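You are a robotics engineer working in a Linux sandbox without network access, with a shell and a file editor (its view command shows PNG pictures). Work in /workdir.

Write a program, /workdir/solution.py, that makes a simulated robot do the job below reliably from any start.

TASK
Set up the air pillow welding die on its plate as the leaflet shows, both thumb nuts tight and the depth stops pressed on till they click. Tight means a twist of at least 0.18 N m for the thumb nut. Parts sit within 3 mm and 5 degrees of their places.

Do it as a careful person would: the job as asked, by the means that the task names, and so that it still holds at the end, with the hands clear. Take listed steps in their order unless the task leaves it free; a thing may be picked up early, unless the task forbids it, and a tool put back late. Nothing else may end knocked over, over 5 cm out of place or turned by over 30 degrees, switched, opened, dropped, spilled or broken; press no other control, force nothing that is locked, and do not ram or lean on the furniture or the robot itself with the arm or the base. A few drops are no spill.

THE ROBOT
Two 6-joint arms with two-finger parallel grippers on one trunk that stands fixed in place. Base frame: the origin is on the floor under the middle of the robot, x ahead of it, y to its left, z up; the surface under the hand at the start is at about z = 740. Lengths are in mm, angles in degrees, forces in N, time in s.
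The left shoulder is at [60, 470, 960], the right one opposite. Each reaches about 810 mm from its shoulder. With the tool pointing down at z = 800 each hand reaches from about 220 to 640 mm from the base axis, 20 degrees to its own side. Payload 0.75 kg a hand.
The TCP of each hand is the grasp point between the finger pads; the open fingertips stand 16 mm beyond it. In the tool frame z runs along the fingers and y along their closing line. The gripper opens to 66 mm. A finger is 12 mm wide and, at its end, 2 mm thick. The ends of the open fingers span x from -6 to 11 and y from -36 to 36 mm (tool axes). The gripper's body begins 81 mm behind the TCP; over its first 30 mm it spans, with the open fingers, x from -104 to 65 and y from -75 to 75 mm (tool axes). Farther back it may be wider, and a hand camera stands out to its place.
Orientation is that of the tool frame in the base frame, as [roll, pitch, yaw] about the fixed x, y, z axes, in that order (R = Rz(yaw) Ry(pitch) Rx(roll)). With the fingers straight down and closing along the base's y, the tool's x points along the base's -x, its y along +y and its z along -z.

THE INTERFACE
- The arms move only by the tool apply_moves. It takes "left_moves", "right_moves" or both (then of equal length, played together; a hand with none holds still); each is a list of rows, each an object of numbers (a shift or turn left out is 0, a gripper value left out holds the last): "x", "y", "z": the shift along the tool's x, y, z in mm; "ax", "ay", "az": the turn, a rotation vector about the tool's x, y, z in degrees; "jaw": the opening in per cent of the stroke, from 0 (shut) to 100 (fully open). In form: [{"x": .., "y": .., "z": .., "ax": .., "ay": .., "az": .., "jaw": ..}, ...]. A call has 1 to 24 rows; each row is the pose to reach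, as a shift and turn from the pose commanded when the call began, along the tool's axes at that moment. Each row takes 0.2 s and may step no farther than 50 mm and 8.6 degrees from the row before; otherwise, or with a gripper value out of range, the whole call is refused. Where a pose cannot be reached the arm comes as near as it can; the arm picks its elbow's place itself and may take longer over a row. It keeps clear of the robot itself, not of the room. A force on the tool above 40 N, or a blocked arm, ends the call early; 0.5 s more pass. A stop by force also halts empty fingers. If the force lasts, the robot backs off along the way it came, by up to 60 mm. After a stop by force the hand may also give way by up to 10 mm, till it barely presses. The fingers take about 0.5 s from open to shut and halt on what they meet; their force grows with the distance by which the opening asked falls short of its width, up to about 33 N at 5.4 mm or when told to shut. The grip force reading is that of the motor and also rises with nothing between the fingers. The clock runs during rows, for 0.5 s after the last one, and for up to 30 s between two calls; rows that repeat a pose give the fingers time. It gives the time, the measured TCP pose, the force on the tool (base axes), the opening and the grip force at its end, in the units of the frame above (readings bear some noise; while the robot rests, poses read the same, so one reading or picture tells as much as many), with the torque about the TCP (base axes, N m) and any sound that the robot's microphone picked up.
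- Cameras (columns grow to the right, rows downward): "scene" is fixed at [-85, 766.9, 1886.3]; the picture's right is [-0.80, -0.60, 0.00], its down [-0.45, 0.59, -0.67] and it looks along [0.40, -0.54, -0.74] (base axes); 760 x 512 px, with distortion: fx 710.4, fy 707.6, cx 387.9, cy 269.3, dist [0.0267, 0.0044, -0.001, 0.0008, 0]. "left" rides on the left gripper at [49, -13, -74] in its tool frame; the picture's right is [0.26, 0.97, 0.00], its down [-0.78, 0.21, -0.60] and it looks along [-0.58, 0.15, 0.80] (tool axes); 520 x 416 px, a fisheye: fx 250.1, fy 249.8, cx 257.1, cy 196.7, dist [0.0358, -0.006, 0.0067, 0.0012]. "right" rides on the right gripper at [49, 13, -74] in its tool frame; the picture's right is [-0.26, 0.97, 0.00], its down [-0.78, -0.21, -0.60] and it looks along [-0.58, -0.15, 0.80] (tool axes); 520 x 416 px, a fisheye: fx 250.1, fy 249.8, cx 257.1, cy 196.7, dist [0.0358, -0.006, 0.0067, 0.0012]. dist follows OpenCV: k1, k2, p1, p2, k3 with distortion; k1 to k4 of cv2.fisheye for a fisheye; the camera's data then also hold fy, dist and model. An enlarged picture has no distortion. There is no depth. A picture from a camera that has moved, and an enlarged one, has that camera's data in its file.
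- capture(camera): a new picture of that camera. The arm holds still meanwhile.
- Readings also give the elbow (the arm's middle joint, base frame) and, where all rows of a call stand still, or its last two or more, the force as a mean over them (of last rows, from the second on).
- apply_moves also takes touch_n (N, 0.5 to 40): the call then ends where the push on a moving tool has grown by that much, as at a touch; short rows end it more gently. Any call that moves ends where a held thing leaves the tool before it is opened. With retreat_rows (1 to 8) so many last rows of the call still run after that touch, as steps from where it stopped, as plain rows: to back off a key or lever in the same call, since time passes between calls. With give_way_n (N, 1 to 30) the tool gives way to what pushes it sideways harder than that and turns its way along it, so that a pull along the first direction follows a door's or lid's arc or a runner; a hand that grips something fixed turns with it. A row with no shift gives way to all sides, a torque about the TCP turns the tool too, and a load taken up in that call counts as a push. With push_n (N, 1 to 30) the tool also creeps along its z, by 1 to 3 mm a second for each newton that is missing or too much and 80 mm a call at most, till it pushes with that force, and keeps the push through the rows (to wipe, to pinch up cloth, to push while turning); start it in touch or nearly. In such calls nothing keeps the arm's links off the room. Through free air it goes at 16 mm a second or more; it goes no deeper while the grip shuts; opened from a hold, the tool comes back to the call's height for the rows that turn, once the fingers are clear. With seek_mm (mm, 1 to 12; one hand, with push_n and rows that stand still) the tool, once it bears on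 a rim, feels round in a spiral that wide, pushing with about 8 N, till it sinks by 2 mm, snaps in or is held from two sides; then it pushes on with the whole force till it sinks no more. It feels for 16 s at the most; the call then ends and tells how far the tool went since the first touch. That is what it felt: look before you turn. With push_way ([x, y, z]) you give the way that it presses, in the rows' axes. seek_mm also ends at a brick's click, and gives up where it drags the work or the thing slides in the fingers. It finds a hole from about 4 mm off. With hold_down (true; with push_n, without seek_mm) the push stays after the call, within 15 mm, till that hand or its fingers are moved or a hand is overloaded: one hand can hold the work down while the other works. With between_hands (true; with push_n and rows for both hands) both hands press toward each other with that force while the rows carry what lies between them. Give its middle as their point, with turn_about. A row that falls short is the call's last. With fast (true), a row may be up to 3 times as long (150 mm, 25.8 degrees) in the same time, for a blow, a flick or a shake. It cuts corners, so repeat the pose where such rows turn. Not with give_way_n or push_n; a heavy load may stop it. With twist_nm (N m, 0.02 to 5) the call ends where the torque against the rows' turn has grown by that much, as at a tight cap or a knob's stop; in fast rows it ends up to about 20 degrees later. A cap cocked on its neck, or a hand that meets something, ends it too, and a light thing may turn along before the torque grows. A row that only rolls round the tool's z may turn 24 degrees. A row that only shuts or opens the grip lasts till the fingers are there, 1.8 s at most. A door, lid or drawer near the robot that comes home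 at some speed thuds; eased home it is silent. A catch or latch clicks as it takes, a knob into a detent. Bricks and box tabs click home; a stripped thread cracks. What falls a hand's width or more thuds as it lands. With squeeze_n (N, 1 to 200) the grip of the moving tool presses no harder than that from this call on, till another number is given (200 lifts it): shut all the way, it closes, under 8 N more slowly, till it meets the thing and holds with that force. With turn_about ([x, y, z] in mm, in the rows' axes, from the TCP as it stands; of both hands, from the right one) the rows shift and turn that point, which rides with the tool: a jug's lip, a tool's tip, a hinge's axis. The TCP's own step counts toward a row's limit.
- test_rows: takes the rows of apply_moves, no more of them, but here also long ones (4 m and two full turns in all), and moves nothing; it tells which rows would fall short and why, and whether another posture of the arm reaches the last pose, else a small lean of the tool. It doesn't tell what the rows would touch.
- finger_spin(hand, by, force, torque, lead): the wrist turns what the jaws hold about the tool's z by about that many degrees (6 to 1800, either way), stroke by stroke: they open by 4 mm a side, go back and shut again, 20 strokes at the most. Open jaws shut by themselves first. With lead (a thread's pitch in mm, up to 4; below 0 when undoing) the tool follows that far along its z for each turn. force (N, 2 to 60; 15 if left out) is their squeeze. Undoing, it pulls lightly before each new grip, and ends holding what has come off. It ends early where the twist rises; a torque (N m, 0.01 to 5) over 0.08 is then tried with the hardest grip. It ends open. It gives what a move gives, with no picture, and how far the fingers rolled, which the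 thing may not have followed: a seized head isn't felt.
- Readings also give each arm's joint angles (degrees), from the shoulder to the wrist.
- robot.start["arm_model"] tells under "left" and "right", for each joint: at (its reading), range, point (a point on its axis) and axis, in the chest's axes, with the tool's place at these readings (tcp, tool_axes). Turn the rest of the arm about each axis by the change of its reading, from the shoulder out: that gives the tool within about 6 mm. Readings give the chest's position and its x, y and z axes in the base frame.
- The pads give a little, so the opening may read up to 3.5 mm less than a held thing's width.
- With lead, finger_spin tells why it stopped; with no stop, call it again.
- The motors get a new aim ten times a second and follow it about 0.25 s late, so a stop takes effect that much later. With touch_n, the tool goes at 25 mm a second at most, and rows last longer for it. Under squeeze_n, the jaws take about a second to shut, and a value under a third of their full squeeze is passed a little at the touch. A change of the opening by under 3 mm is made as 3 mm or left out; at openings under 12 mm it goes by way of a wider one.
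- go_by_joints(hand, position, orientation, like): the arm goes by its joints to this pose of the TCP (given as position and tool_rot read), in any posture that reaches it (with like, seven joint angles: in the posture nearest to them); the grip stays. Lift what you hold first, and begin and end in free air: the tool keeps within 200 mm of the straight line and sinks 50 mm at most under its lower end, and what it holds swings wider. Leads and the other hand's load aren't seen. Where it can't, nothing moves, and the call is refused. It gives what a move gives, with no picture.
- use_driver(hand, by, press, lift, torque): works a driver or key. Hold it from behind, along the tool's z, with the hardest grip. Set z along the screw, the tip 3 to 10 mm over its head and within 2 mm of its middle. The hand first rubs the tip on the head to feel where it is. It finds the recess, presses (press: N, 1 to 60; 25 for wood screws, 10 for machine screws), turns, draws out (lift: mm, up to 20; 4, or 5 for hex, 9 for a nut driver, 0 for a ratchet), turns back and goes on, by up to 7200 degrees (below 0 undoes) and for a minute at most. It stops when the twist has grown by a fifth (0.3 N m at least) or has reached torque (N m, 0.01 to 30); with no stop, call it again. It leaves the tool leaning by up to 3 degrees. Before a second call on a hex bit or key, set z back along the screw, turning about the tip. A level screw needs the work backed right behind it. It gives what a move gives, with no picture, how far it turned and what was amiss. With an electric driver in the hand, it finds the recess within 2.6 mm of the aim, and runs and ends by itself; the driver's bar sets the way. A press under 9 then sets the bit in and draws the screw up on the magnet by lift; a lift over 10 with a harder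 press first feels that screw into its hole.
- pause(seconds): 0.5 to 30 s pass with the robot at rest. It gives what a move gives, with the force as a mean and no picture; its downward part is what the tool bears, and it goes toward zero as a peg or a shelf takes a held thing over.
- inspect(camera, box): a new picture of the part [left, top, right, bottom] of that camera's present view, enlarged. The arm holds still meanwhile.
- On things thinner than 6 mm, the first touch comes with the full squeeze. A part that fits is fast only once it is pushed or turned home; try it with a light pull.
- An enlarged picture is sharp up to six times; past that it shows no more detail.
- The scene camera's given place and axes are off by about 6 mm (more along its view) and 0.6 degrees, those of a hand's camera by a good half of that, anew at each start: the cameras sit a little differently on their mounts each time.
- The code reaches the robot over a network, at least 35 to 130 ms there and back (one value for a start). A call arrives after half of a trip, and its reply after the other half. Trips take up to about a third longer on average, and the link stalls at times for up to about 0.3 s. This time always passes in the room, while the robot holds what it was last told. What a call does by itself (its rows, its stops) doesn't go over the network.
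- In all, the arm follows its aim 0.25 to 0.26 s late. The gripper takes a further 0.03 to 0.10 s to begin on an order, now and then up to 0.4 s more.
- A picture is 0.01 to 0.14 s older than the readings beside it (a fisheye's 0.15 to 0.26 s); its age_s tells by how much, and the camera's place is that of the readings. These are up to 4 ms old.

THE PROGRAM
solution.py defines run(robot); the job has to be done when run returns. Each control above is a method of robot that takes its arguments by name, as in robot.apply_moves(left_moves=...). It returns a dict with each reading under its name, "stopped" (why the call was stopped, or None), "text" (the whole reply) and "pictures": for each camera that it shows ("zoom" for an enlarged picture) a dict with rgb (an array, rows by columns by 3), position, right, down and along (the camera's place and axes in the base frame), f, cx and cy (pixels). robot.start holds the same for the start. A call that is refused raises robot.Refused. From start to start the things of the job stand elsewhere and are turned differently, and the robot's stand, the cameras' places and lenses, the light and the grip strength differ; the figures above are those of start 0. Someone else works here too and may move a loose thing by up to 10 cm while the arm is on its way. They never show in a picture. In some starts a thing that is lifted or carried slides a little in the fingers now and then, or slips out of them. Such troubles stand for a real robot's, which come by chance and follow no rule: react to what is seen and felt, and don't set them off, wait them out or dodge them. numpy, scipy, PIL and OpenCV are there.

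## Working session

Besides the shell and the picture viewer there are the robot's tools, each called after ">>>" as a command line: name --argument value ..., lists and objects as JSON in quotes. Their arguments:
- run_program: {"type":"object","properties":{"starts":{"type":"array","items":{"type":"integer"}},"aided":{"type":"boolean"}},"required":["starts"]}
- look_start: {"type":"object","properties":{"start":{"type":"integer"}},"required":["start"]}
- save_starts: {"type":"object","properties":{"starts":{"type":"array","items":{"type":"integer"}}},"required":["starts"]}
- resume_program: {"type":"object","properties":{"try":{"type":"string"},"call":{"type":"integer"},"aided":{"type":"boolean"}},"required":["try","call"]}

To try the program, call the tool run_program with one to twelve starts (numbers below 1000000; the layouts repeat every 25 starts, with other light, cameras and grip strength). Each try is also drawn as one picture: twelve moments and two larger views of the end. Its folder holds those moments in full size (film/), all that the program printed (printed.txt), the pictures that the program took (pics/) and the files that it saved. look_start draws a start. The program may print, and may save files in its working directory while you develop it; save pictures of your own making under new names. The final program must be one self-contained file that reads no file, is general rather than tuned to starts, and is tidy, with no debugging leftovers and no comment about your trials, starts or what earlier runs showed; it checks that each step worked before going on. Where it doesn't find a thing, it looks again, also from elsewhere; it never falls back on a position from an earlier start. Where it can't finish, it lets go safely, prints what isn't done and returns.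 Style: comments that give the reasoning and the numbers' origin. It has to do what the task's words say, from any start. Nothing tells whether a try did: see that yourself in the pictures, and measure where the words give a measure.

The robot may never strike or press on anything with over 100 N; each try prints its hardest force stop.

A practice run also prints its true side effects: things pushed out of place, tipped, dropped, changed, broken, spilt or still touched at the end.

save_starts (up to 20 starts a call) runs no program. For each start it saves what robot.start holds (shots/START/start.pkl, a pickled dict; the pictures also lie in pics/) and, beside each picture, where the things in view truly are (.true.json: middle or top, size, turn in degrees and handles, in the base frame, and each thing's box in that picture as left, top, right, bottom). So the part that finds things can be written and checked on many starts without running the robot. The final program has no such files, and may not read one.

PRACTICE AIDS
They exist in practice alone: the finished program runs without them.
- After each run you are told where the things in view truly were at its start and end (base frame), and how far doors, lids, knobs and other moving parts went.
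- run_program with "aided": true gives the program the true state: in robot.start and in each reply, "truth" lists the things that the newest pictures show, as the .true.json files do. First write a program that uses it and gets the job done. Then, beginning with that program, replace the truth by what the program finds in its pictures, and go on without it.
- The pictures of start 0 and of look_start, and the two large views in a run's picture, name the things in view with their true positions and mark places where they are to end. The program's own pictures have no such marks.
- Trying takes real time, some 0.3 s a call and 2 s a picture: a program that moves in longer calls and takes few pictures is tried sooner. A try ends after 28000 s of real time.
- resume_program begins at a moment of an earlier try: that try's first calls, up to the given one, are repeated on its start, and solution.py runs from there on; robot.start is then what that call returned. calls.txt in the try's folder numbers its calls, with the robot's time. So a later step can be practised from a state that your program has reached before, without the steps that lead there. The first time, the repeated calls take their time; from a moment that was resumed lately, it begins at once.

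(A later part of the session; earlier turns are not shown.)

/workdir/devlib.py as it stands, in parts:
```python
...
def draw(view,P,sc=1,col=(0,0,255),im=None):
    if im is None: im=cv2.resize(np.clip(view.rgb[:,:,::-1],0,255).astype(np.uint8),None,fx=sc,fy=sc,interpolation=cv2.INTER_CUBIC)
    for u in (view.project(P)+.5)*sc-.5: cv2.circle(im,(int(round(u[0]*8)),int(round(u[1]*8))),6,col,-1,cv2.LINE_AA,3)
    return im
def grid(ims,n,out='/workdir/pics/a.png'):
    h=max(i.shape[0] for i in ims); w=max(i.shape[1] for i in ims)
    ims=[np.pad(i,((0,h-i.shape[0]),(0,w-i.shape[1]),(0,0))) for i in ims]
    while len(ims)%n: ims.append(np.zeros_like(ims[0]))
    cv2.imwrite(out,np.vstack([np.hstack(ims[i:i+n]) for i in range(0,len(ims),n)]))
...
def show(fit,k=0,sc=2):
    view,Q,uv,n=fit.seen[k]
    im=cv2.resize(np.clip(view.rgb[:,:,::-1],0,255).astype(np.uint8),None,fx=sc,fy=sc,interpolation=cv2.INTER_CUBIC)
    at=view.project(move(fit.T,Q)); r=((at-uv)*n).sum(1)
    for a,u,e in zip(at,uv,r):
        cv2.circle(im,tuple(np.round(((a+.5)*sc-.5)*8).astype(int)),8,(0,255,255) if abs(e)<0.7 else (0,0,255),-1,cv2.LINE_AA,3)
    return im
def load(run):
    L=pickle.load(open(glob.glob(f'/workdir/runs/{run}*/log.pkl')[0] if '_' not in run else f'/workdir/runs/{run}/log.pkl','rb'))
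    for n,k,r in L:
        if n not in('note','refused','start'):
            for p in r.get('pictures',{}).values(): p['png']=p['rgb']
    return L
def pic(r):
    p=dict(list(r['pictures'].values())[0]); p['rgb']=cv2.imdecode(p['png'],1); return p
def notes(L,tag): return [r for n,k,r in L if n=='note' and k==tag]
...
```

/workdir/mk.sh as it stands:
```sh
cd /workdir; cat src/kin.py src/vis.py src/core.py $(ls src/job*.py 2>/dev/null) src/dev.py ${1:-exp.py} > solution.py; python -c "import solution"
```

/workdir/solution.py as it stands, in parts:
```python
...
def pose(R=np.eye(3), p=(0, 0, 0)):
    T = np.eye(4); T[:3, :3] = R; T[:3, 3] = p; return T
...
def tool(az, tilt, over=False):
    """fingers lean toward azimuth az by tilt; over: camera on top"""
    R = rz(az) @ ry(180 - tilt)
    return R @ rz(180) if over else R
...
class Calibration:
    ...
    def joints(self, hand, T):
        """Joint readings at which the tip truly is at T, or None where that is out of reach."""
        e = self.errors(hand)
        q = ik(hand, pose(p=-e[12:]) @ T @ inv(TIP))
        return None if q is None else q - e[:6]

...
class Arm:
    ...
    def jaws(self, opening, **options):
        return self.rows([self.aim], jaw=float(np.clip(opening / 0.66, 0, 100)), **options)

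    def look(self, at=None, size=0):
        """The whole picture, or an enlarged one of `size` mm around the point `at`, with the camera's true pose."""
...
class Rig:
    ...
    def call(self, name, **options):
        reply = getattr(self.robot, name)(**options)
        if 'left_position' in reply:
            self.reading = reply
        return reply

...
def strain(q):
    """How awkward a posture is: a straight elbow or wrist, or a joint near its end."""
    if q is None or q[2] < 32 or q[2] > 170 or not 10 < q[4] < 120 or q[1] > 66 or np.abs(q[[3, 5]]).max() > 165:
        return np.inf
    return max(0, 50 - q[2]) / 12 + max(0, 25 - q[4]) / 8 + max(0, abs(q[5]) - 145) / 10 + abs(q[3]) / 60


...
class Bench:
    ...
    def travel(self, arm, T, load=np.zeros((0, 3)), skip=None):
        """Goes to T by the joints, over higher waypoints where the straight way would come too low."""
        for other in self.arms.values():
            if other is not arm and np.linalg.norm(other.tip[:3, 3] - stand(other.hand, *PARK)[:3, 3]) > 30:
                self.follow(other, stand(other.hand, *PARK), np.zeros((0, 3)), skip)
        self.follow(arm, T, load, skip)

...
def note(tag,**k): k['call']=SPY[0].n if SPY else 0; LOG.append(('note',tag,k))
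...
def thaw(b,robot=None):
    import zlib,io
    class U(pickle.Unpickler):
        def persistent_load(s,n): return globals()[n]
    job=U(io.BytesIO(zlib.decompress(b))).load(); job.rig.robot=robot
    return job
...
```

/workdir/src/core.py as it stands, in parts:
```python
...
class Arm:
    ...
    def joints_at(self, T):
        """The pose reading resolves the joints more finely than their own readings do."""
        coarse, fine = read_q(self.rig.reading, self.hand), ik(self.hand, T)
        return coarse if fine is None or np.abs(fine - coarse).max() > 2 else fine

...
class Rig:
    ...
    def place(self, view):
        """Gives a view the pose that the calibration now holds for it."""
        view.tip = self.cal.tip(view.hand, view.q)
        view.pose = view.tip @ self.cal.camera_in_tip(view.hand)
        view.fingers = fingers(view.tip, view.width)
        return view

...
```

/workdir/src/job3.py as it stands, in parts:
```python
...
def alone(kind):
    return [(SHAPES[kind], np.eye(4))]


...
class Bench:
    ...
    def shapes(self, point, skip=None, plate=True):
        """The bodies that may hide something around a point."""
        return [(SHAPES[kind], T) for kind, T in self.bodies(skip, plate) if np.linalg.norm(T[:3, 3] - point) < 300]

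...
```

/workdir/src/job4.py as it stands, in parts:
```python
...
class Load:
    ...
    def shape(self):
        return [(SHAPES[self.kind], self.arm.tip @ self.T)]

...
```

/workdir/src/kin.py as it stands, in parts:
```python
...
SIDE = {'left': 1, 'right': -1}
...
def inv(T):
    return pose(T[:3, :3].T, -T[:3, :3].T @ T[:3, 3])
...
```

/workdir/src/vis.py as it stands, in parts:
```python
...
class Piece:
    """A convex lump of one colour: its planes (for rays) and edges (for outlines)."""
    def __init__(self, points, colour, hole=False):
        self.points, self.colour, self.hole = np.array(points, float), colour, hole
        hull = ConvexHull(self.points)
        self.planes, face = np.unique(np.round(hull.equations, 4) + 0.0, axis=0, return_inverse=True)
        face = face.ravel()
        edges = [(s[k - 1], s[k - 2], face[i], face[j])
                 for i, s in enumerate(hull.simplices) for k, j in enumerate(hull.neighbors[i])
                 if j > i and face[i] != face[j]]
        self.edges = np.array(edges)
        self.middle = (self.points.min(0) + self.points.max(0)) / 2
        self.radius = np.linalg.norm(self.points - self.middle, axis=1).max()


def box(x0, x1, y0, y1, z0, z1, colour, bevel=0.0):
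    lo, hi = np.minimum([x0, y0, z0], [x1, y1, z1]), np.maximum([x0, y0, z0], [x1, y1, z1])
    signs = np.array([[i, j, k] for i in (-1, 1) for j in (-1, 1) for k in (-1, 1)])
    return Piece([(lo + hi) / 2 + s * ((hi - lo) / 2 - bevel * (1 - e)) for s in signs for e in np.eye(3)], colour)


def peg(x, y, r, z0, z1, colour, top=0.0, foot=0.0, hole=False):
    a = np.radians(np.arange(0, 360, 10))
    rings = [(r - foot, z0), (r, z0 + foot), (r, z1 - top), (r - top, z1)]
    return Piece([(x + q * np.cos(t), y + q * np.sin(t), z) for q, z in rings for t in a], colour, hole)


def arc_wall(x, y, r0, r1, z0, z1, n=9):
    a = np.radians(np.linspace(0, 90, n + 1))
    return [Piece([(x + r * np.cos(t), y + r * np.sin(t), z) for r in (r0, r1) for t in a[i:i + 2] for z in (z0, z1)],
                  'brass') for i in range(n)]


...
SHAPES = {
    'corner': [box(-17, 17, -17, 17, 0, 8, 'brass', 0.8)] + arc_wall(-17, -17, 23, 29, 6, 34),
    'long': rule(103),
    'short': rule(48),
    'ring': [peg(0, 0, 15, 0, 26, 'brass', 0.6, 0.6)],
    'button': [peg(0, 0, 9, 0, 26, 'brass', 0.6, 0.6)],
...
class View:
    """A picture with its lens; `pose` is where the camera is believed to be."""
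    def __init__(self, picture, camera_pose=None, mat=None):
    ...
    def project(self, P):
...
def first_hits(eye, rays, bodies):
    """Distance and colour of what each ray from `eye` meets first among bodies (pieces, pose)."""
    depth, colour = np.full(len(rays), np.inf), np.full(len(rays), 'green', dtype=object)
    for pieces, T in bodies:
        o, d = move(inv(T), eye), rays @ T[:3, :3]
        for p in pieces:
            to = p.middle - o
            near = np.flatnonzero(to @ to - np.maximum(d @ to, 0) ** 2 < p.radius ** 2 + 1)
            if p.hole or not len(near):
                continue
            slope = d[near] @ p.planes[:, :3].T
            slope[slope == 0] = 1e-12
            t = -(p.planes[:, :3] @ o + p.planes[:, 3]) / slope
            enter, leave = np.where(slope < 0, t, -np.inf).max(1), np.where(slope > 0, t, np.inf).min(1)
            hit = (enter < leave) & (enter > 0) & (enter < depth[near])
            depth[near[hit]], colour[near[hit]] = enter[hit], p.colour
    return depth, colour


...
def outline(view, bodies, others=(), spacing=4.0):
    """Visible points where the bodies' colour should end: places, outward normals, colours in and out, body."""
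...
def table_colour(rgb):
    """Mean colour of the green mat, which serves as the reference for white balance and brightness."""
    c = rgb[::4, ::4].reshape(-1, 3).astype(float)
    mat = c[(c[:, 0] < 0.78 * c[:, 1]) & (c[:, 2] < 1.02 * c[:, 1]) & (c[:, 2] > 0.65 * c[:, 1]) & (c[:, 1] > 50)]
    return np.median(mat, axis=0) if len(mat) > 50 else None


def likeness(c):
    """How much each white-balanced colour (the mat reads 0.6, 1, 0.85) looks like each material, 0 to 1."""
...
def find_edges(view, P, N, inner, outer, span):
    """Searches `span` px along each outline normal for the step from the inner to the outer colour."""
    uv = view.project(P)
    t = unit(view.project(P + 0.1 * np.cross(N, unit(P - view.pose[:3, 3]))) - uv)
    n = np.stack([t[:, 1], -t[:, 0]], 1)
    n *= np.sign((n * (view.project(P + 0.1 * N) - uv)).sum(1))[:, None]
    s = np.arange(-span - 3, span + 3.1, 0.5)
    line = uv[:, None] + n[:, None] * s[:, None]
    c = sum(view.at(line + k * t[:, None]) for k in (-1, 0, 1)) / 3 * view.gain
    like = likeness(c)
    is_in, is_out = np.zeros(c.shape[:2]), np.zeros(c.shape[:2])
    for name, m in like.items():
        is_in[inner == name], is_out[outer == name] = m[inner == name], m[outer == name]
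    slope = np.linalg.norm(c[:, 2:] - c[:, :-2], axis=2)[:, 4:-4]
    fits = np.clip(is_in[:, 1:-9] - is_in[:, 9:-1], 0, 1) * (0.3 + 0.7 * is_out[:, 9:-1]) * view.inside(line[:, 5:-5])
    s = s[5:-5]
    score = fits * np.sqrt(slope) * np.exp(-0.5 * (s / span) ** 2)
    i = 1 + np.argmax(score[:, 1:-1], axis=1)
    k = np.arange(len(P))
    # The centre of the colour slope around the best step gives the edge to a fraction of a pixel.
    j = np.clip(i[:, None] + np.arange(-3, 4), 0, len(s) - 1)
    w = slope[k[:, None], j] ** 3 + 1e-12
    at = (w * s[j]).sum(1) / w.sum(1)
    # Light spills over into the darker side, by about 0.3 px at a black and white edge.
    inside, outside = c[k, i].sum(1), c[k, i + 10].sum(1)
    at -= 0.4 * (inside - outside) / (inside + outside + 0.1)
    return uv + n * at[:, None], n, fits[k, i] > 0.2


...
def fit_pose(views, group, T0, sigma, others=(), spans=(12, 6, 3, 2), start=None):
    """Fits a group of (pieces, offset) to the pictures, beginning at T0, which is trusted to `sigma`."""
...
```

View /workdir/runs/014_start1/film.png

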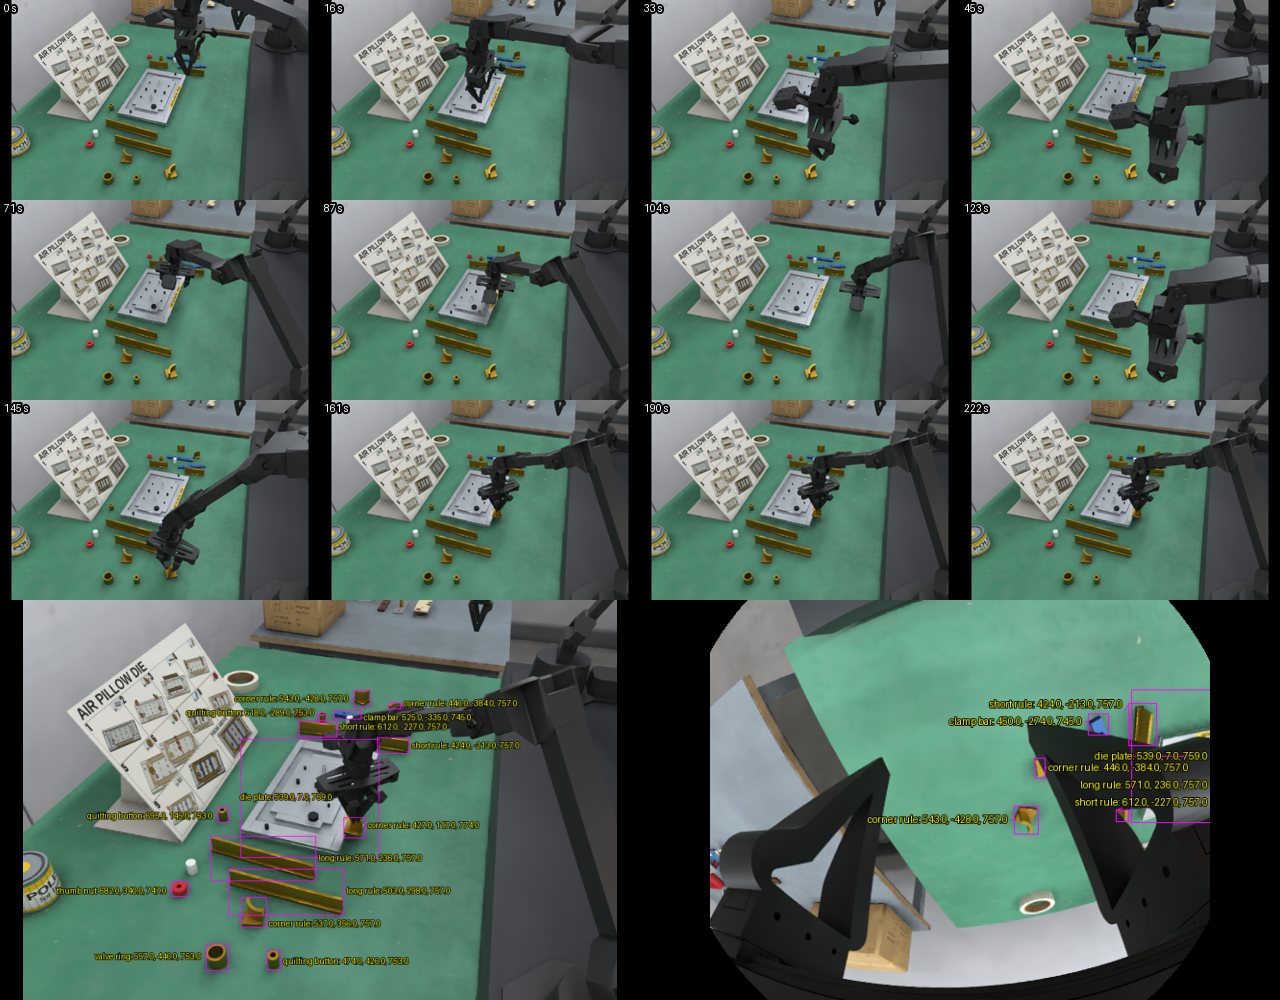

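```bash
cd /workdir; cat > res.py <<'E'
"""usage: res.py run ckname [exp.py]  -> builds solution.py with embedded state; prints the call to resume at"""
import sys,pickle,glob,base64,os
run,name=sys.argv[1:3]; d=glob.glob(f'/workdir/runs/{run}*')[0]
L=pickle.load(open(d+'/log.pkl','rb')); ck=[r for n,k,r in L if n=='note' and k=='ck' and r['name']==name][-1]
src=open(sys.argv[3] if len(sys.argv)>3 else '/workdir/exp.py').read()
open('/workdir/_r.py','w').write(f"\nimport base64\nRESUME_CALL={ck['call']}; STATE=base64.b64decode({base64.b64encode(ck['state'])!r})\n"+src)
os.system('sh /workdir/mk.sh _r.py'); print(os.path.basename(d),ck['call'],len(ck['state']))
E
cat > exp.py <<'E'

def exp(robot):
    b=thaw(STATE,robot); done=set()
    for p in sorted(b.loose,key=lambda p:p.T[0,3]):
        if p.kind in done: continue
        done.add(p.kind); h='left' if p.T[1,3]>0 else 'right'; a=b.arms[h]; a.jaws(66); c=p.T[:3,3]; i=0
        for az,t in ((0,0),(90,0),(-90,0),(-150,0),(150,0),(0,30),(-45,30),(45,30),(-90,20),(90,20),(0,45),(-30,45)):
            for dz in (50,):
                T=pose(tool(az,t),c+[0,0,dz])
                if strain(b.cal.joints(h,T))>3: continue
                b.travel(a,T); b.rig.call('pause',seconds=.5); note('dims',kind=p.kind,T=p.T); a.look()
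                if p.kind not in('long','bar'): a.look(c+[0,0,12],110 if p.kind=='short' else 60)
                i+=1
            if i>=5: break
    note('end',x=b.cal.x)
E
python res.py 014 survey; python - <<'E'
import json,glob
d={}
for f in glob.glob('/workdir/shots/*/pics/*.true.json'):
    for x in json.load(open(f))['things']: d.setdefault(x['name'],set()).add(tuple(x['size']))
print(d)
E
```

```text
014_start1 58 31138
{'die plate': {(344.0, 200.0, 39.0)}, 'corner rule': {(34.0, 34.0, 34.0)}, 'long rule': {(206.0, 16.0, 34.0)}, 'short rule': {(96.0, 16.0, 34.0)}, 'clamp bar': {(20.0, 142.0, 10.0)}, 'valve ring': {(30.0, 30.0, 26.0)}, 'quilting button': {(18.0, 18.0, 26.0)}, 'thumb nut': {(26.0, 26.0, 14.0)}}
```

>>> resume_program --try "014_start1" --call 58

```text
start 1: the program ran to its end; ended at 260 s after 167 calls; force stops 0; side effects: none; picture: runs/015_start1/film.png
truly, at the start (base frame, mm): die plate middle [555.0, 0.0, 759.0], turned -90.0 degrees; corner rule middle [383.0, 369.0, 757.0], turned -58.0 degrees; corner rule middle [537.0, 356.0, 757.0], turned 14.0 degrees; corner rule middle [446.0, -384.0, 757.0], turned -87.0 degrees; corner rule middle [543.0, -428.0, 757.0], turned 66.0 degrees; long rule middle [571.0, 236.0, 757.0], turned -3.0 degrees; short rule middle [424.0, -213.0, 757.0], turned 1.0 degrees; clamp bar middle [450.0, -274.0, 745.0], turned -69.0 degrees; long rule middle [503.0, 298.0, 757.0], turned -1.0 degrees; short rule middle [612.0, -227.0, 757.0], turned 6.0 degrees; clamp bar middle [525.0, -335.0, 745.0], turned -90.0 degrees; valve ring middle [557.0, 446.0, 753.0], turned -114.0 degrees; quilting button middle [474.0, 426.0, 753.0], turned -88.0 degrees; quilting button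 middle [695.0, 145.0, 753.0], turned -86.0 degrees; quilting button middle [618.0, -289.0, 753.0], turned -123.0 degrees; thumb nut middle [682.0, 340.0, 747.0], turned -123.0 degrees
truly, at the end (base frame, mm): die plate middle [555.0, 0.0, 759.0], turned -90.0 degrees; corner rule middle [383.0, 369.0, 757.0], turned -58.0 degrees; corner rule middle [537.0, 356.0, 757.0], turned 14.0 degrees; corner rule middle [446.0, -384.0, 757.0], turned -87.0 degrees; corner rule middle [543.0, -428.0, 757.0], turned 66.0 degrees; long rule middle [571.0, 236.0, 757.0], turned -3.0 degrees; short rule middle [424.0, -213.0, 757.0], turned 1.0 degrees; clamp bar middle [450.0, -274.0, 745.0], turned -69.0 degrees; long rule middle [503.0, 298.0, 757.0], turned -1.0 degrees; short rule middle [612.0, -227.0, 757.0], turned 6.0 degrees; clamp bar middle [525.0, -335.0, 745.0], turned -90.0 degrees; valve ring middle [557.0, 446.0, 753.0], turned -114.0 degrees; quilting button middle [474.0, 426.0, 753.0], turned -88.0 degrees; quilting button middle [695.0, 145.0, 753.0], turned -86.0 degrees; quilting button middle [618.0, -289.0, 753.0], turned -123.0 degrees; thumb nut middle [682.0, 340.0, 747.0], turned -123.0 degrees
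```

```bash
cd /workdir; cat >> devlib.py <<'E'
def views_of(L,job):
    """all hand views of a log, under the calibration of a (thawed) job"""
    rig=job.rig; V=[]; mats={h:a.mat for h,a in rig.arms.items()}; last=None
    for i,(n,k,r) in enumerate(L):
        if n=='note': last=(k,r)
        if n in('note','refused'): continue
        if 'left_position' in r: rig.reading=r
        if n in('capture','inspect') and k['camera'] in SIDE:
            h=k['camera']; p=pic(r)
            if n=='capture':
                m=table_colour(p['rgb']); mats[h]=mats[h] if m is None else m
            v=View(p,mat=mats[h]); v.hand=h; v.width=rig.arms[h].width; v.q=rig.arms[h].joints_at(v.given@inv(rig.cal.mount[h])); v.n=r['n']; v.truth=r.get('truth'); v.note=last
            V.append(rig.place(v))
    return V
def state(run,name): return thaw([k for k in notes(load(run),'ck') if k['name']==name][-1]['state'])
E
cat > t15.py <<'E'
exec(open('devlib.py').read())
b=state('014','survey'); V=views_of(load('015'),b); ims=[]; seen={}
for v in V:
    k=v.note[1]['kind']; T=v.note[1]['T']
    if v.zoom<1.1 and k not in('long','bar'): continue
    part=min(b.loose,key=lambda p:np.linalg.norm(p.T-T))
    f=fit_pose([v],alone(k),T,[3,3,3,.2,.2,3],b.shapes(T[:3,3],part),(10,5,3,2))
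    g=fit_pose([v],alone(k),T,[3,3,.01,.2,.2,3],b.shapes(T[:3,3],part),(10,5,3,2))
    print(k,v.n,'zoom %.1f'%v.zoom,'dist %.0f'%np.linalg.norm(v.pose[:3,3]-T[:3,3]),'z %.1f'%(f.T[2,3]-740),'%.2f'%f.share,f.count,'| fixed z: res mean %.2f px'%np.average(g.res,weights=g.w),g.T[:2,3])
    seen[k]=seen.get(k,0)+1
    if seen[k]<=2 and k not in ('long','bar'): ims.append(cv2.resize(show(g,0,1),(390,390)))
grid(ims,4)
E
python t15.py
```

```text
corner 63 zoom 4.2 dist 147 z -0.6 0.92 255 | fixed z: res mean 0.15 px [377.84 373.02]
corner 67 zoom 4.2 dist 147 z -1.0 0.86 266 | fixed z: res mean 0.24 px [377.6  372.88]
corner 71 zoom 4.2 dist 146 z -0.8 0.96 273 | fixed z: res mean 0.16 px [377.55 372.88]
corner 75 zoom 4.3 dist 148 z -1.1 0.53 162 | fixed z: res mean 0.23 px [377.53 373.05]
corner 79 zoom 3.6 dist 136 z -1.4 0.73 191 | fixed z: res mean 0.15 px [376.8 375. ]
short 85 zoom 2.2 dist 153 z -3.6 0.85 248 | fixed z: res mean 0.22 px [ 424.54 -209.63]
short 89 zoom 2.2 dist 152 z -2.2 0.97 208 | fixed z: res mean 0.12 px [ 425.35 -209.87]
short 93 zoom 2.2 dist 153 z -2.2 0.96 210 | fixed z: res mean 0.12 px [ 423.75 -208.77]
short 97 zoom 2.2 dist 154 z -6.9 0.74 162 | fixed z: res mean 0.34 px [ 424.86 -208.52]
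short 102 zoom 1.9 dist 140 z -4.4 0.77 140 | fixed z: res mean 0.20 px [ 423.03 -209.31]
bar 107 zoom 1.0 dist 153 z -10.1 0.93 111 | fixed z: res mean 0.07 px [ 450.61 -270.37]
bar 110 zoom 1.0 dist 153 z -13.6 0.97 108 | fixed z: res mean 0.17 px [ 451.79 -270.63]
bar 113 zoom 1.0 dist 153 z -12.9 0.98 110 | fixed z: res mean 0.13 px [ 450.35 -269.49]
bar 116 zoom 1.0 dist 154 z -1.8 1.00 105 | fixed z: res mean 0.10 px [ 451.51 -270.35]
bar 119 zoom 1.0 dist 141 z -1.1 1.00 108 | fixed z: res mean 0.02 px [ 450.08 -269.82]
button 125 zoom 4.2 dist 146 z -0.8 0.75 106 | fixed z: res mean 0.15 px [468.21 430.46]
button 129 zoom 4.3 dist 147 z -0.6 0.71 101 | fixed z: res mean 0.15 px [467.96 430.46]
button 133 zoom 4.2 dist 148 z -0.5 0.74 105 | fixed z: res mean 0.08 px [467.86 430.42]
button 137 zoom 4.2 dist 147 z -0.9 0.69 97 | fixed z: res mean 0.12 px [467.93 430.69]
button 141 zoom 4.2 dist 147 z -0.3 0.70 100 | fixed z: res mean 0.06 px [467.91 430.47]
long 145 zoom 1.0 dist 147 z -9.4 0.97 187 | fixed z: res mean 0.03 px [498.43 302.08]
long 148 zoom 1.0 dist 147 z -2.2 0.98 173 | fixed z: res mean 0.21 px [498.98 302.54]
long 151 zoom 1.0 dist 147 z -2.3 0.99 171 | fixed z: res mean 0.20 px [500.03 302.56]
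long 154 zoom 1.0 dist 147 z -5.1 0.89 147 | fixed z: res mean 0.17 px [500.73 303.29]
long 158 zoom 1.0 dist 134 z -6.3 0.91 124 | fixed z: res mean 0.10 px [499.85 301.83]
stop 164 zoom 4.4 dist 154 z 0.4 1.00 136 | fixed z: res mean -0.13 px [ 545.36 -290.74]
stop 168 zoom 4.3 dist 153 z 0.2 1.00 136 | fixed z: res mean -0.08 px [ 545.74 -291.18]
stop 172 zoom 4.4 dist 153 z 0.1 1.00 137 | fixed z: res mean -0.08 px [ 545.47 -290.21]
stop 176 zoom 4.3 dist 152 z 0.1 1.00 135 | fixed z: res mean -0.05 px [ 546.06 -290.86]
stop 181 zoom 3.7 dist 140 z 1.3 0.95 136 | fixed z: res mean -0.05 px [ 543.98 -290.31]
ring 187 zoom 4.2 dist 147 z -0.9 0.79 168 | fixed z: res mean 0.24 px [551.65 451.57]
ring 191 zoom 4.2 dist 146 z -1.2 0.73 157 | fixed z: res mean 0.35 px [551.6  451.63]
ring 195 zoom 4.3 dist 149 z -0.8 0.80 169 | fixed z: res mean 0.20 px [551.57 451.27]
ring 199 zoom 4.2 dist 146 z -1.4 0.74 158 | fixed z: res mean 0.36 px [551.59 451.59]
ring 203 zoom 4.1 dist 145 z -0.9 0.63 133 | fixed z: res mean 0.19 px [551.64 451.54]
nut 208 zoom 3.5 dist 136 z -6.0 0.31 43 | fixed z: res mean -0.14 px [678.45 346.6 ]
nut 212 zoom 3.5 dist 135 z -5.8 0.32 45 | fixed z: res mean -0.13 px [678.66 346.15]
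nut 217 zoom 3.6 dist 135 z -6.5 0.39 55 | fixed z: res mean -0.19 px [678.7  346.67]
nut 221 zoom 3.2 dist 125 z -5.1 0.34 45 | fixed z: res mean -0.13 px [678.44 345.41]
nut 225 zoom 3.1 dist 126 z -5.8 0.37 48 | fixed z: res mean -0.23 px [678.12 347.26]
```

View /workdir/pics/a.png

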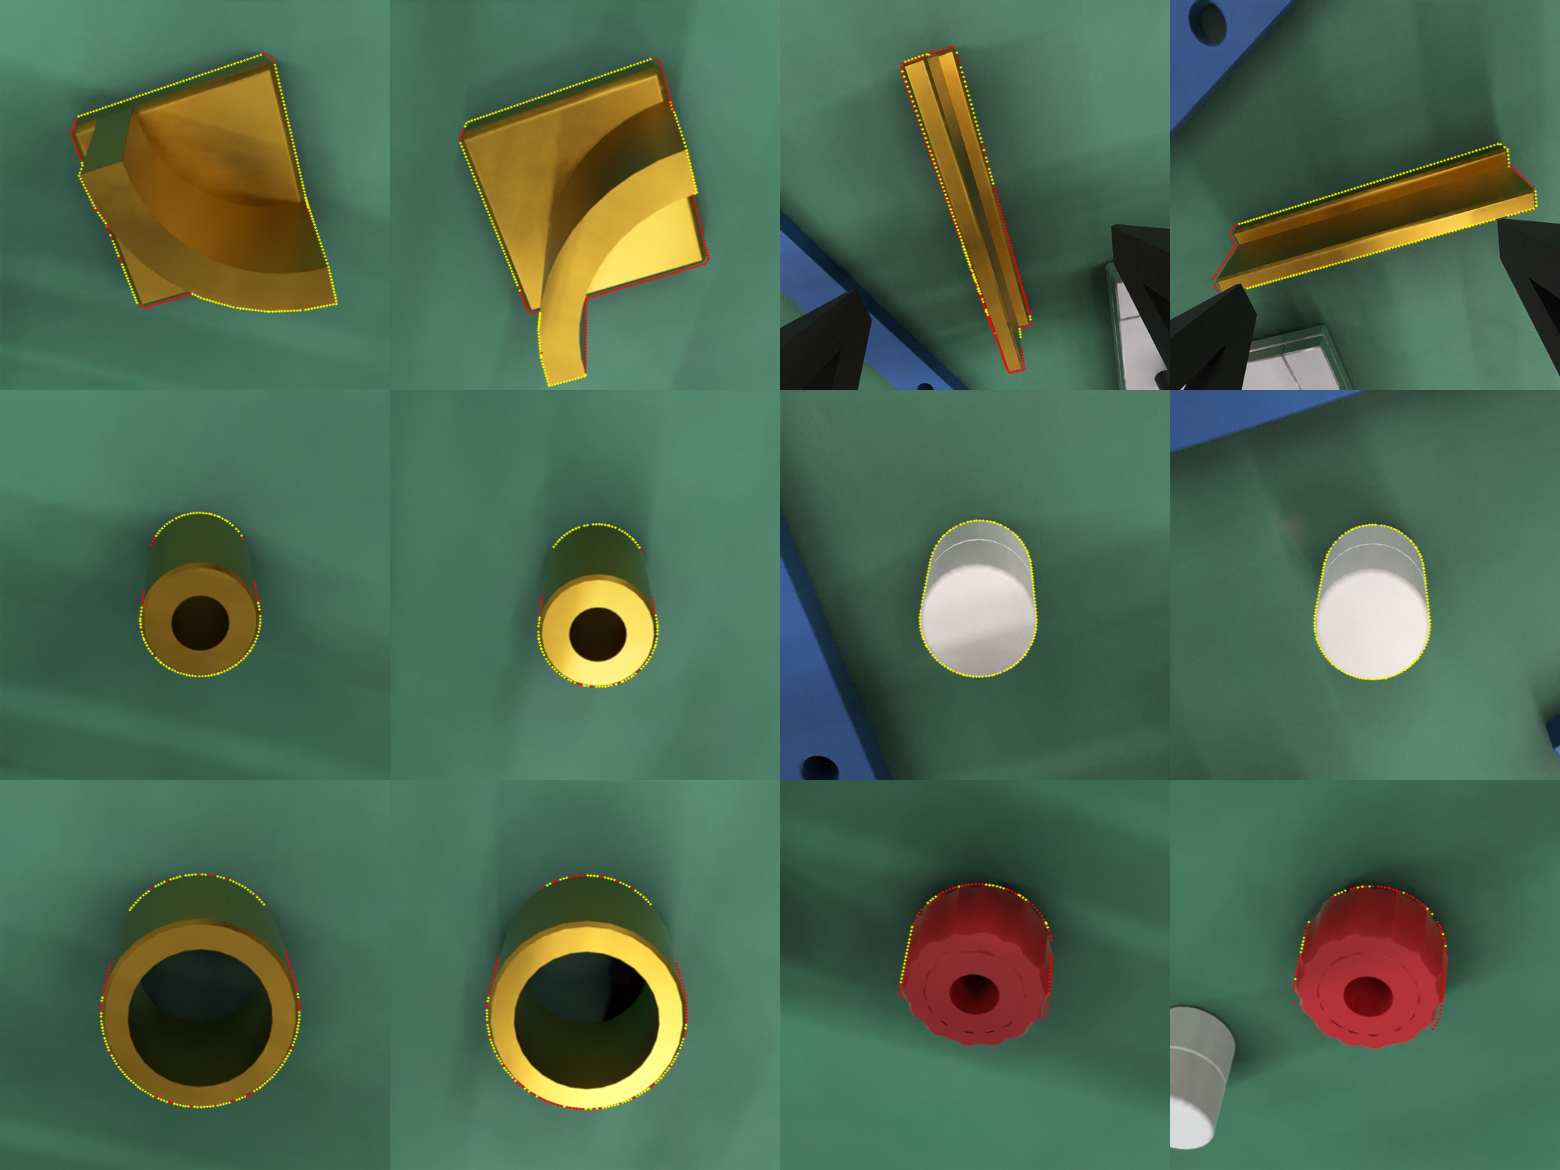

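```bash
cd /workdir; cat > t15.py <<'E'
exec(open('devlib.py').read())
b=state('014','survey'); V=views_of(load('015'),b); ims=[]; seen={}
for v in V:
    if v.n not in (89,102,208,221,116,154): continue
    k=v.note[1]['kind']; T=v.note[1]['T']
    part=min(b.loose,key=lambda p:np.linalg.norm(p.T-T))
    g=fit_pose([v],alone(k),T,[3,3,.01,.2,.2,3],b.shapes(T[:3,3],part),(10,5,3,2))
    P=outline(v,[(SHAPES[k],g.T)],spacing=6)[0]; im=draw(v,P,2 if v.zoom>1.1 else 3,(255,255,0)); uv=v.project(P)*(2 if v.zoom>1.1 else 3)
    lo=np.maximum(uv.min(0)-25,0).astype(int); hi=(uv.max(0)+45).astype(int); im=im[lo[1]:hi[1],lo[0]:hi[0]]
    if im.shape[0]>im.shape[1]: im=np.rot90(im)
    ims.append(im[:,:900]); print(v.rgb.shape)
grid(ims,2)
E
python t15.py
```

```text
(520, 520, 3)
(520, 520, 3)
(416, 520, 3)
(416, 520, 3)
(520, 520, 3)
(520, 520, 3)
```

View /workdir/pics/a.png

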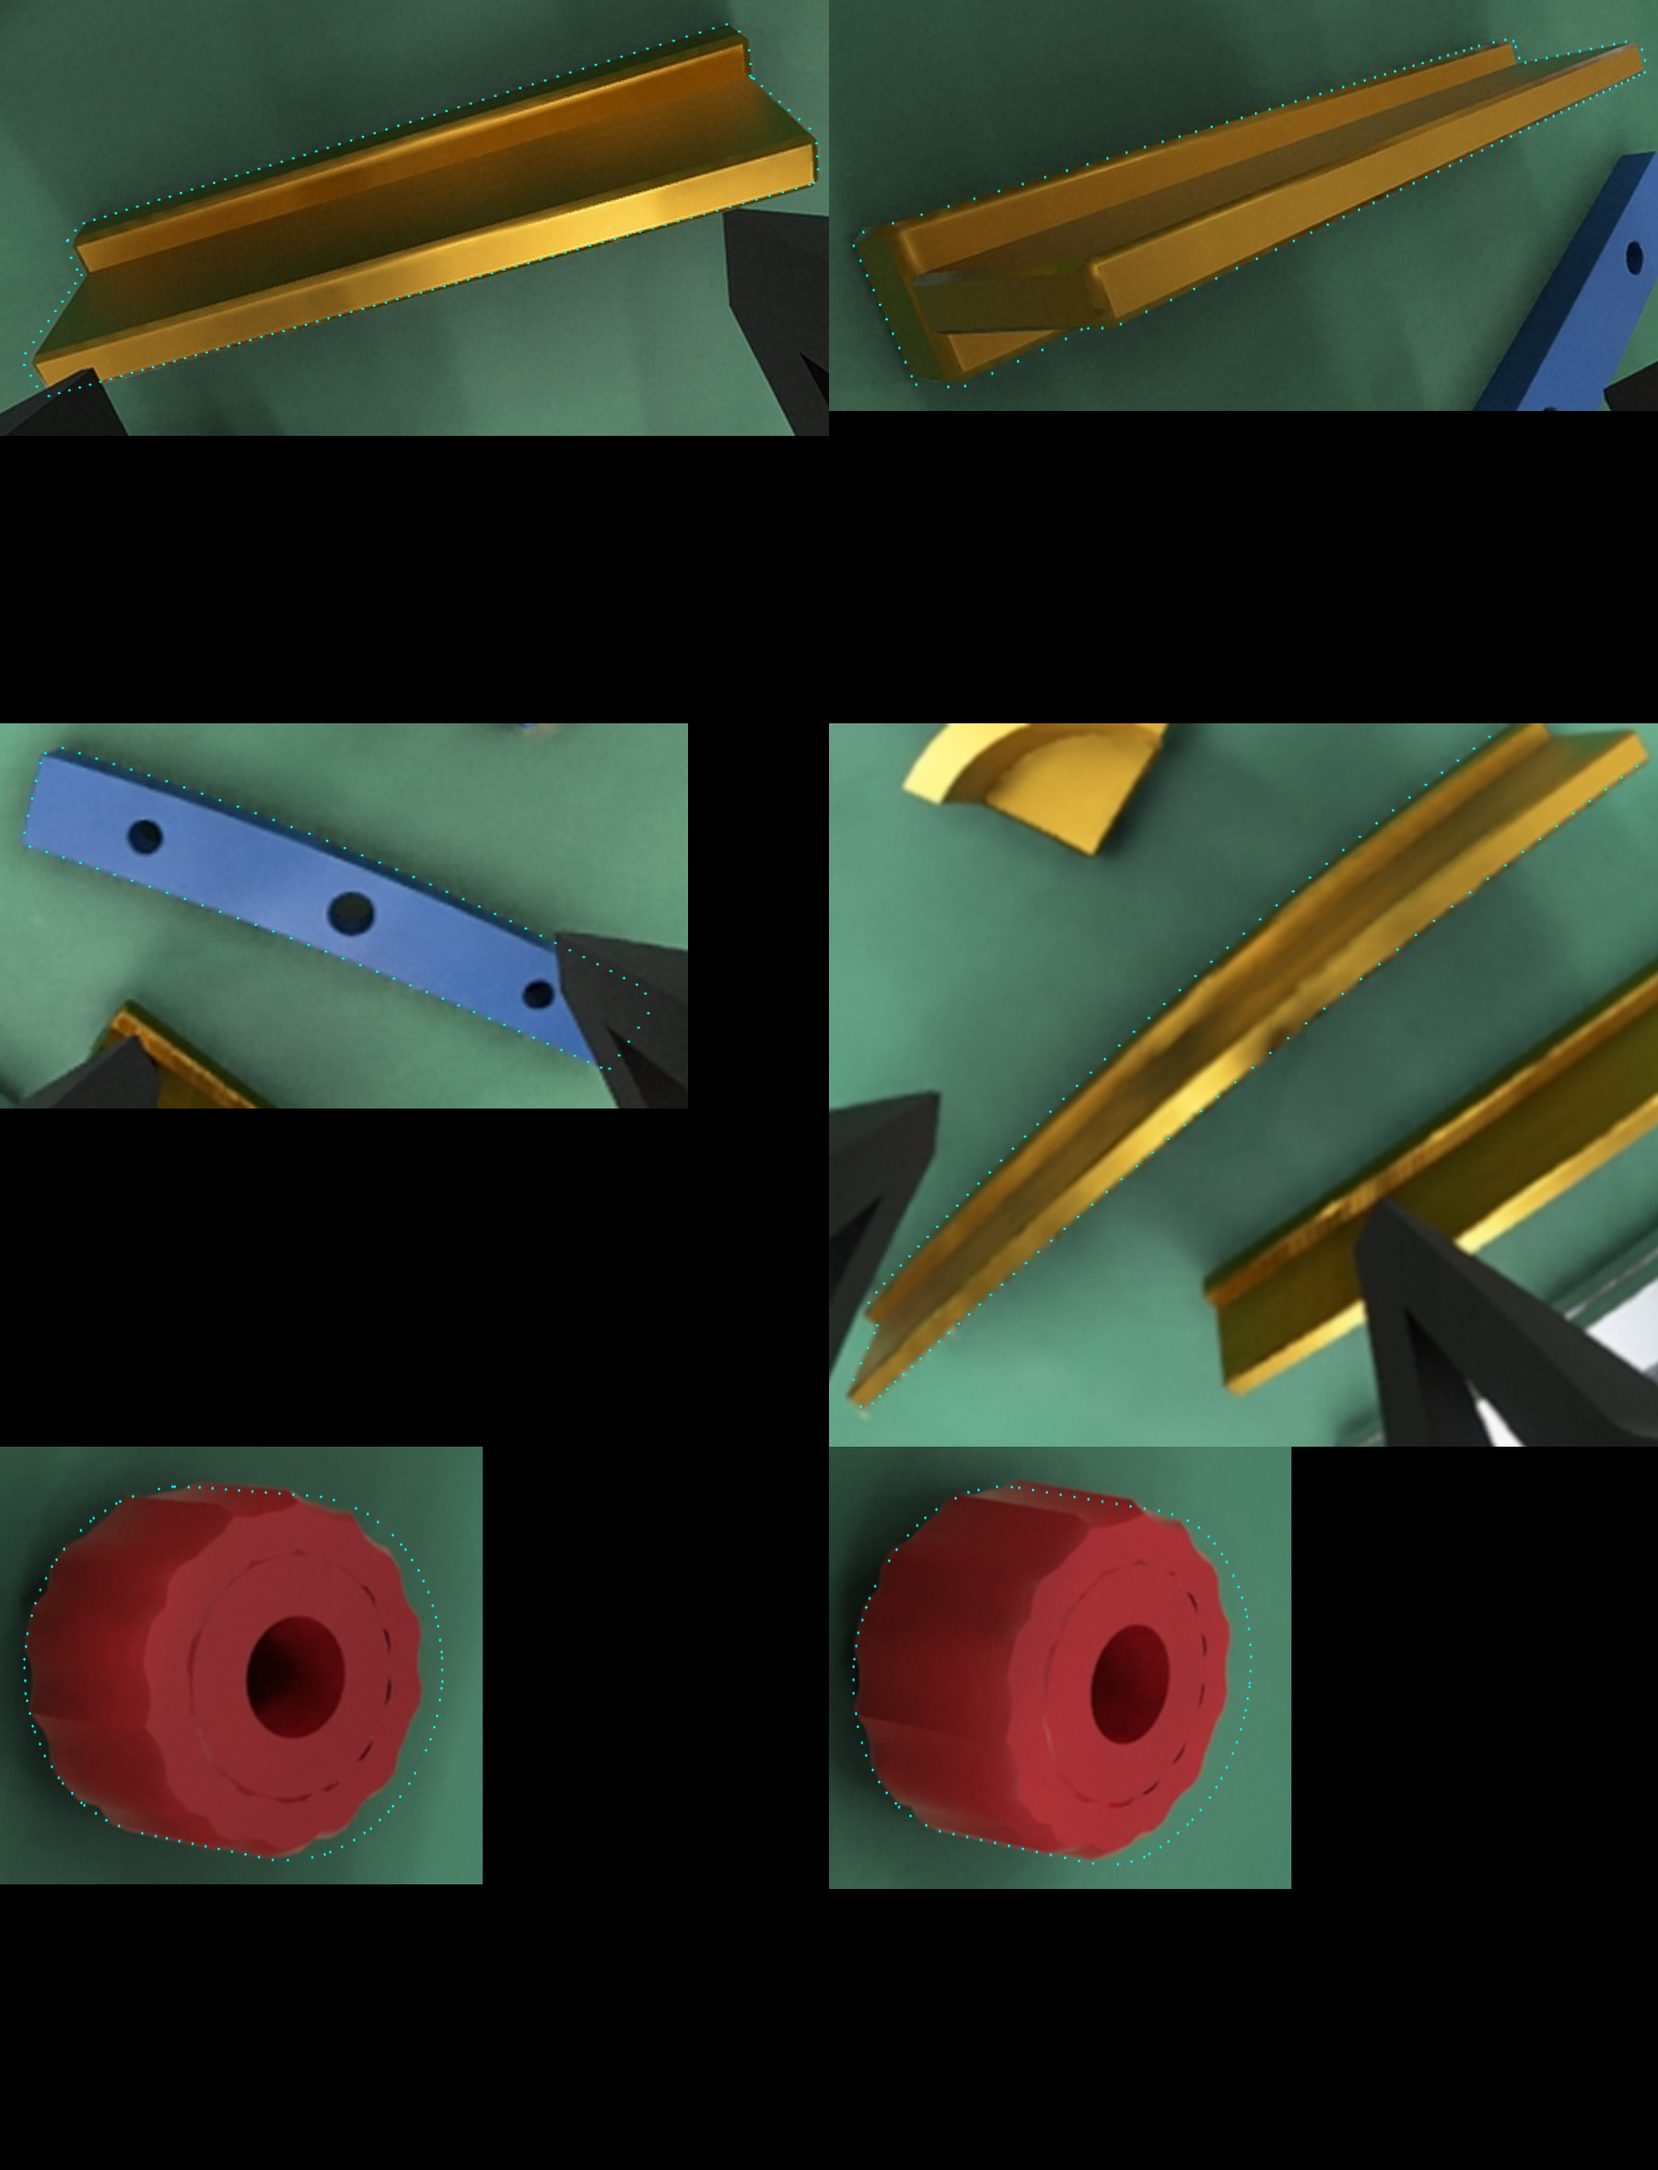

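```bash
cd /workdir; python - <<'E'
s=open('src/vis.py').read()
s=s.replace("""    def __init__(self, points, colour, hole=False):
        self.points, self.colour, self.hole = np.array(points, float), colour, hole""","""    def __init__(self, points, colour):
        self.points, self.colour = np.array(points, float), colour""")
s=s.replace("top=0.0, foot=0.0, hole=False):","top=0.0, foot=0.0):").replace("for t in a], colour, hole)","for t in a], colour)")
s=s.replace("if p.hole or not len(near):","if not len(near):")
s=s.replace("""def arc_wall(""","""def hole(x, r, z):
    \"\"\"The mouth of a hole, as a thin disc that is darker than the face around it.\"\"\"
    return peg(x, 0, r, z - 0.1, z + 0.02, 'hole')


def arc_wall(""")
s=s.replace("""    like = likeness(c)
    is_in,""","""    like = likeness(c)
    like['hole'] = np.clip(1.6 - 2 * c.sum(2) / (c.sum(2).max(1, keepdims=True) + 0.01), 0, 1)
    is_in,""")
open('src/vis.py','w').write(s)
E
cat > t16.py <<'E'
exec(open('devlib.py').read())
b=state('014','survey'); V=views_of(load('015'),b)
M={'short':(lambda p:[box(-p[0],p[0],-p[1],p[1],0,p[2],'brass',p[3]),box(-p[4],p[4],-p[5],p[5],4,p[6],'brass',p[7])],[47.6,7.8,8,.9,47.6,3,34,.7]),
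'corner':(lambda p:[box(-p[0],p[1],-p[0],p[1],0,p[2],'brass',p[3])]+arc_wall(-p[4],-p[4],p[5],p[6],6,p[7]),[17,17,8,1,17,23,29,34]),
'nut':(lambda p:[peg(0,0,p[0],0,14,'red',p[1],p[2]),hole(0,p[3],14)],[12.8,1.8,1,4.2]),
'bar':(lambda p:[box(-p[0],p[0],-p[1],p[1],0,p[2],'blue',.1),hole(0,p[3],p[2]),hole(45,p[4],p[2]),hole(-45,p[4],p[2])],[71,10,10,4.8,3.7]),
'ring':(lambda p:[peg(0,0,p[0],0,26,'brass',p[1],p[2]),hole(0,p[3],26)],[15,.7,.7,11]),
'button':(lambda p:[peg(0,0,p[0],0,26,'brass',p[1],p[2]),hole(0,p[3],26)],[9,.7,.7,4.4]),
}
for k in sys.argv[1:]:
    f,p=M[k]; p=np.array(p,float)
    vs=[v for v in V if v.note[1]['kind']==k and (v.zoom>1.1 or k=='bar')]; T=vs[0].note[1]['T']
    part=min(b.loose,key=lambda q:np.linalg.norm(q.T-T)); oth=[o for o in b.shapes(T[:3,3],part) if np.linalg.norm(o[1][:3,3]-T[:3,3])<100]
    sig=[3,3,.2,.2,.2,3]
    Ts=[fit_pose([v],[(f(p),np.eye(4))],T,sig,oth,(10,5,3,2)).T for v in vs]
    def cost(p):
        c=0; S=f(p)
        for v,T1 in zip(vs,Ts):
            g=fit_pose([v],[(S,np.eye(4))],T,sig,oth,(3,),start=T1); n=g.count/g.share
            c+=1-np.sum(1/(1+(g.res/(0.5*v.zoom**.7))**2))/n
        return c/len(vs)
    c=cost(p); print(k,c)
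    for st in (.4,.2,.2,.1):
        for i in range(len(p)):
            for sg in (1,-1):
                ok=False
                while True:
                    q=p.copy(); q[i]+=sg*st
                    if q[i]<0.05: break
                    d=cost(q)
                    if d<c-2e-4: p,c,ok=q,d,True
                    else: break
                if ok: break
        Ts=[fit_pose([v],[(f(p),np.eye(4))],T,sig,oth,(5,3,2),start=T1).T for v,T1 in zip(vs,Ts)]; c=cost(p)
    print(k,p,c,[round(fit_pose([v],[(f(p),np.eye(4))],T,[3,3,3,.2,.2,3],oth,(5,3,2),start=T1).T[2,3]-740,1) for v,T1 in zip(vs,Ts)],flush=True)
E
(OMP_NUM_THREADS=1 python t16.py short nut bar & OMP_NUM_THREADS=1 python t16.py corner ring button; wait)
```

```text
short 0.23003667972104552
short [47.7  7.8  8.   1.1 47.8  2.6 33.4  0.5] 0.19517703221471244 [np.float64(-0.0), np.float64(0.1), np.float64(-0.2), np.float64(-0.9), np.float64(-0.6)]
nut 0.6264659721353516
nut [12.8  1.3  1.4  4.2] 0.4964473715380648 [np.float64(1.1), np.float64(1.0), np.float64(0.5), np.float64(0.5), np.float64(0.2)]
corner 0.2120918080778682
corner [17.  17.   7.7  1.  17.  23.1 29.  34.5] 0.1850191020433783 [np.float64(-0.4), np.float64(-0.7), np.float64(-0.5), np.float64(-0.2), np.float64(-2.1)]
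bar 0.2771856224355533
bar [70.9 10.   9.4  4.9  3.7] 0.20919028983014964 [np.float64(-0.6), np.float64(-1.1), np.float64(-0.5), np.float64(-0.9), np.float64(-0.4)]
ring 0.20825742276449652
ring [15.   0.6  1.3 11. ] 0.2037790636441224 [np.float64(-0.9), np.float64(-1.2), np.float64(-0.9), np.float64(-1.4), np.float64(-1.1)]
button 0.26093057443705187
button [9.  0.7 1.3 4.3] 0.2449174942366131 [np.float64(-0.1), np.float64(-0.1), np.float64(-0.0), np.float64(-0.4), np.float64(0.3)]
```

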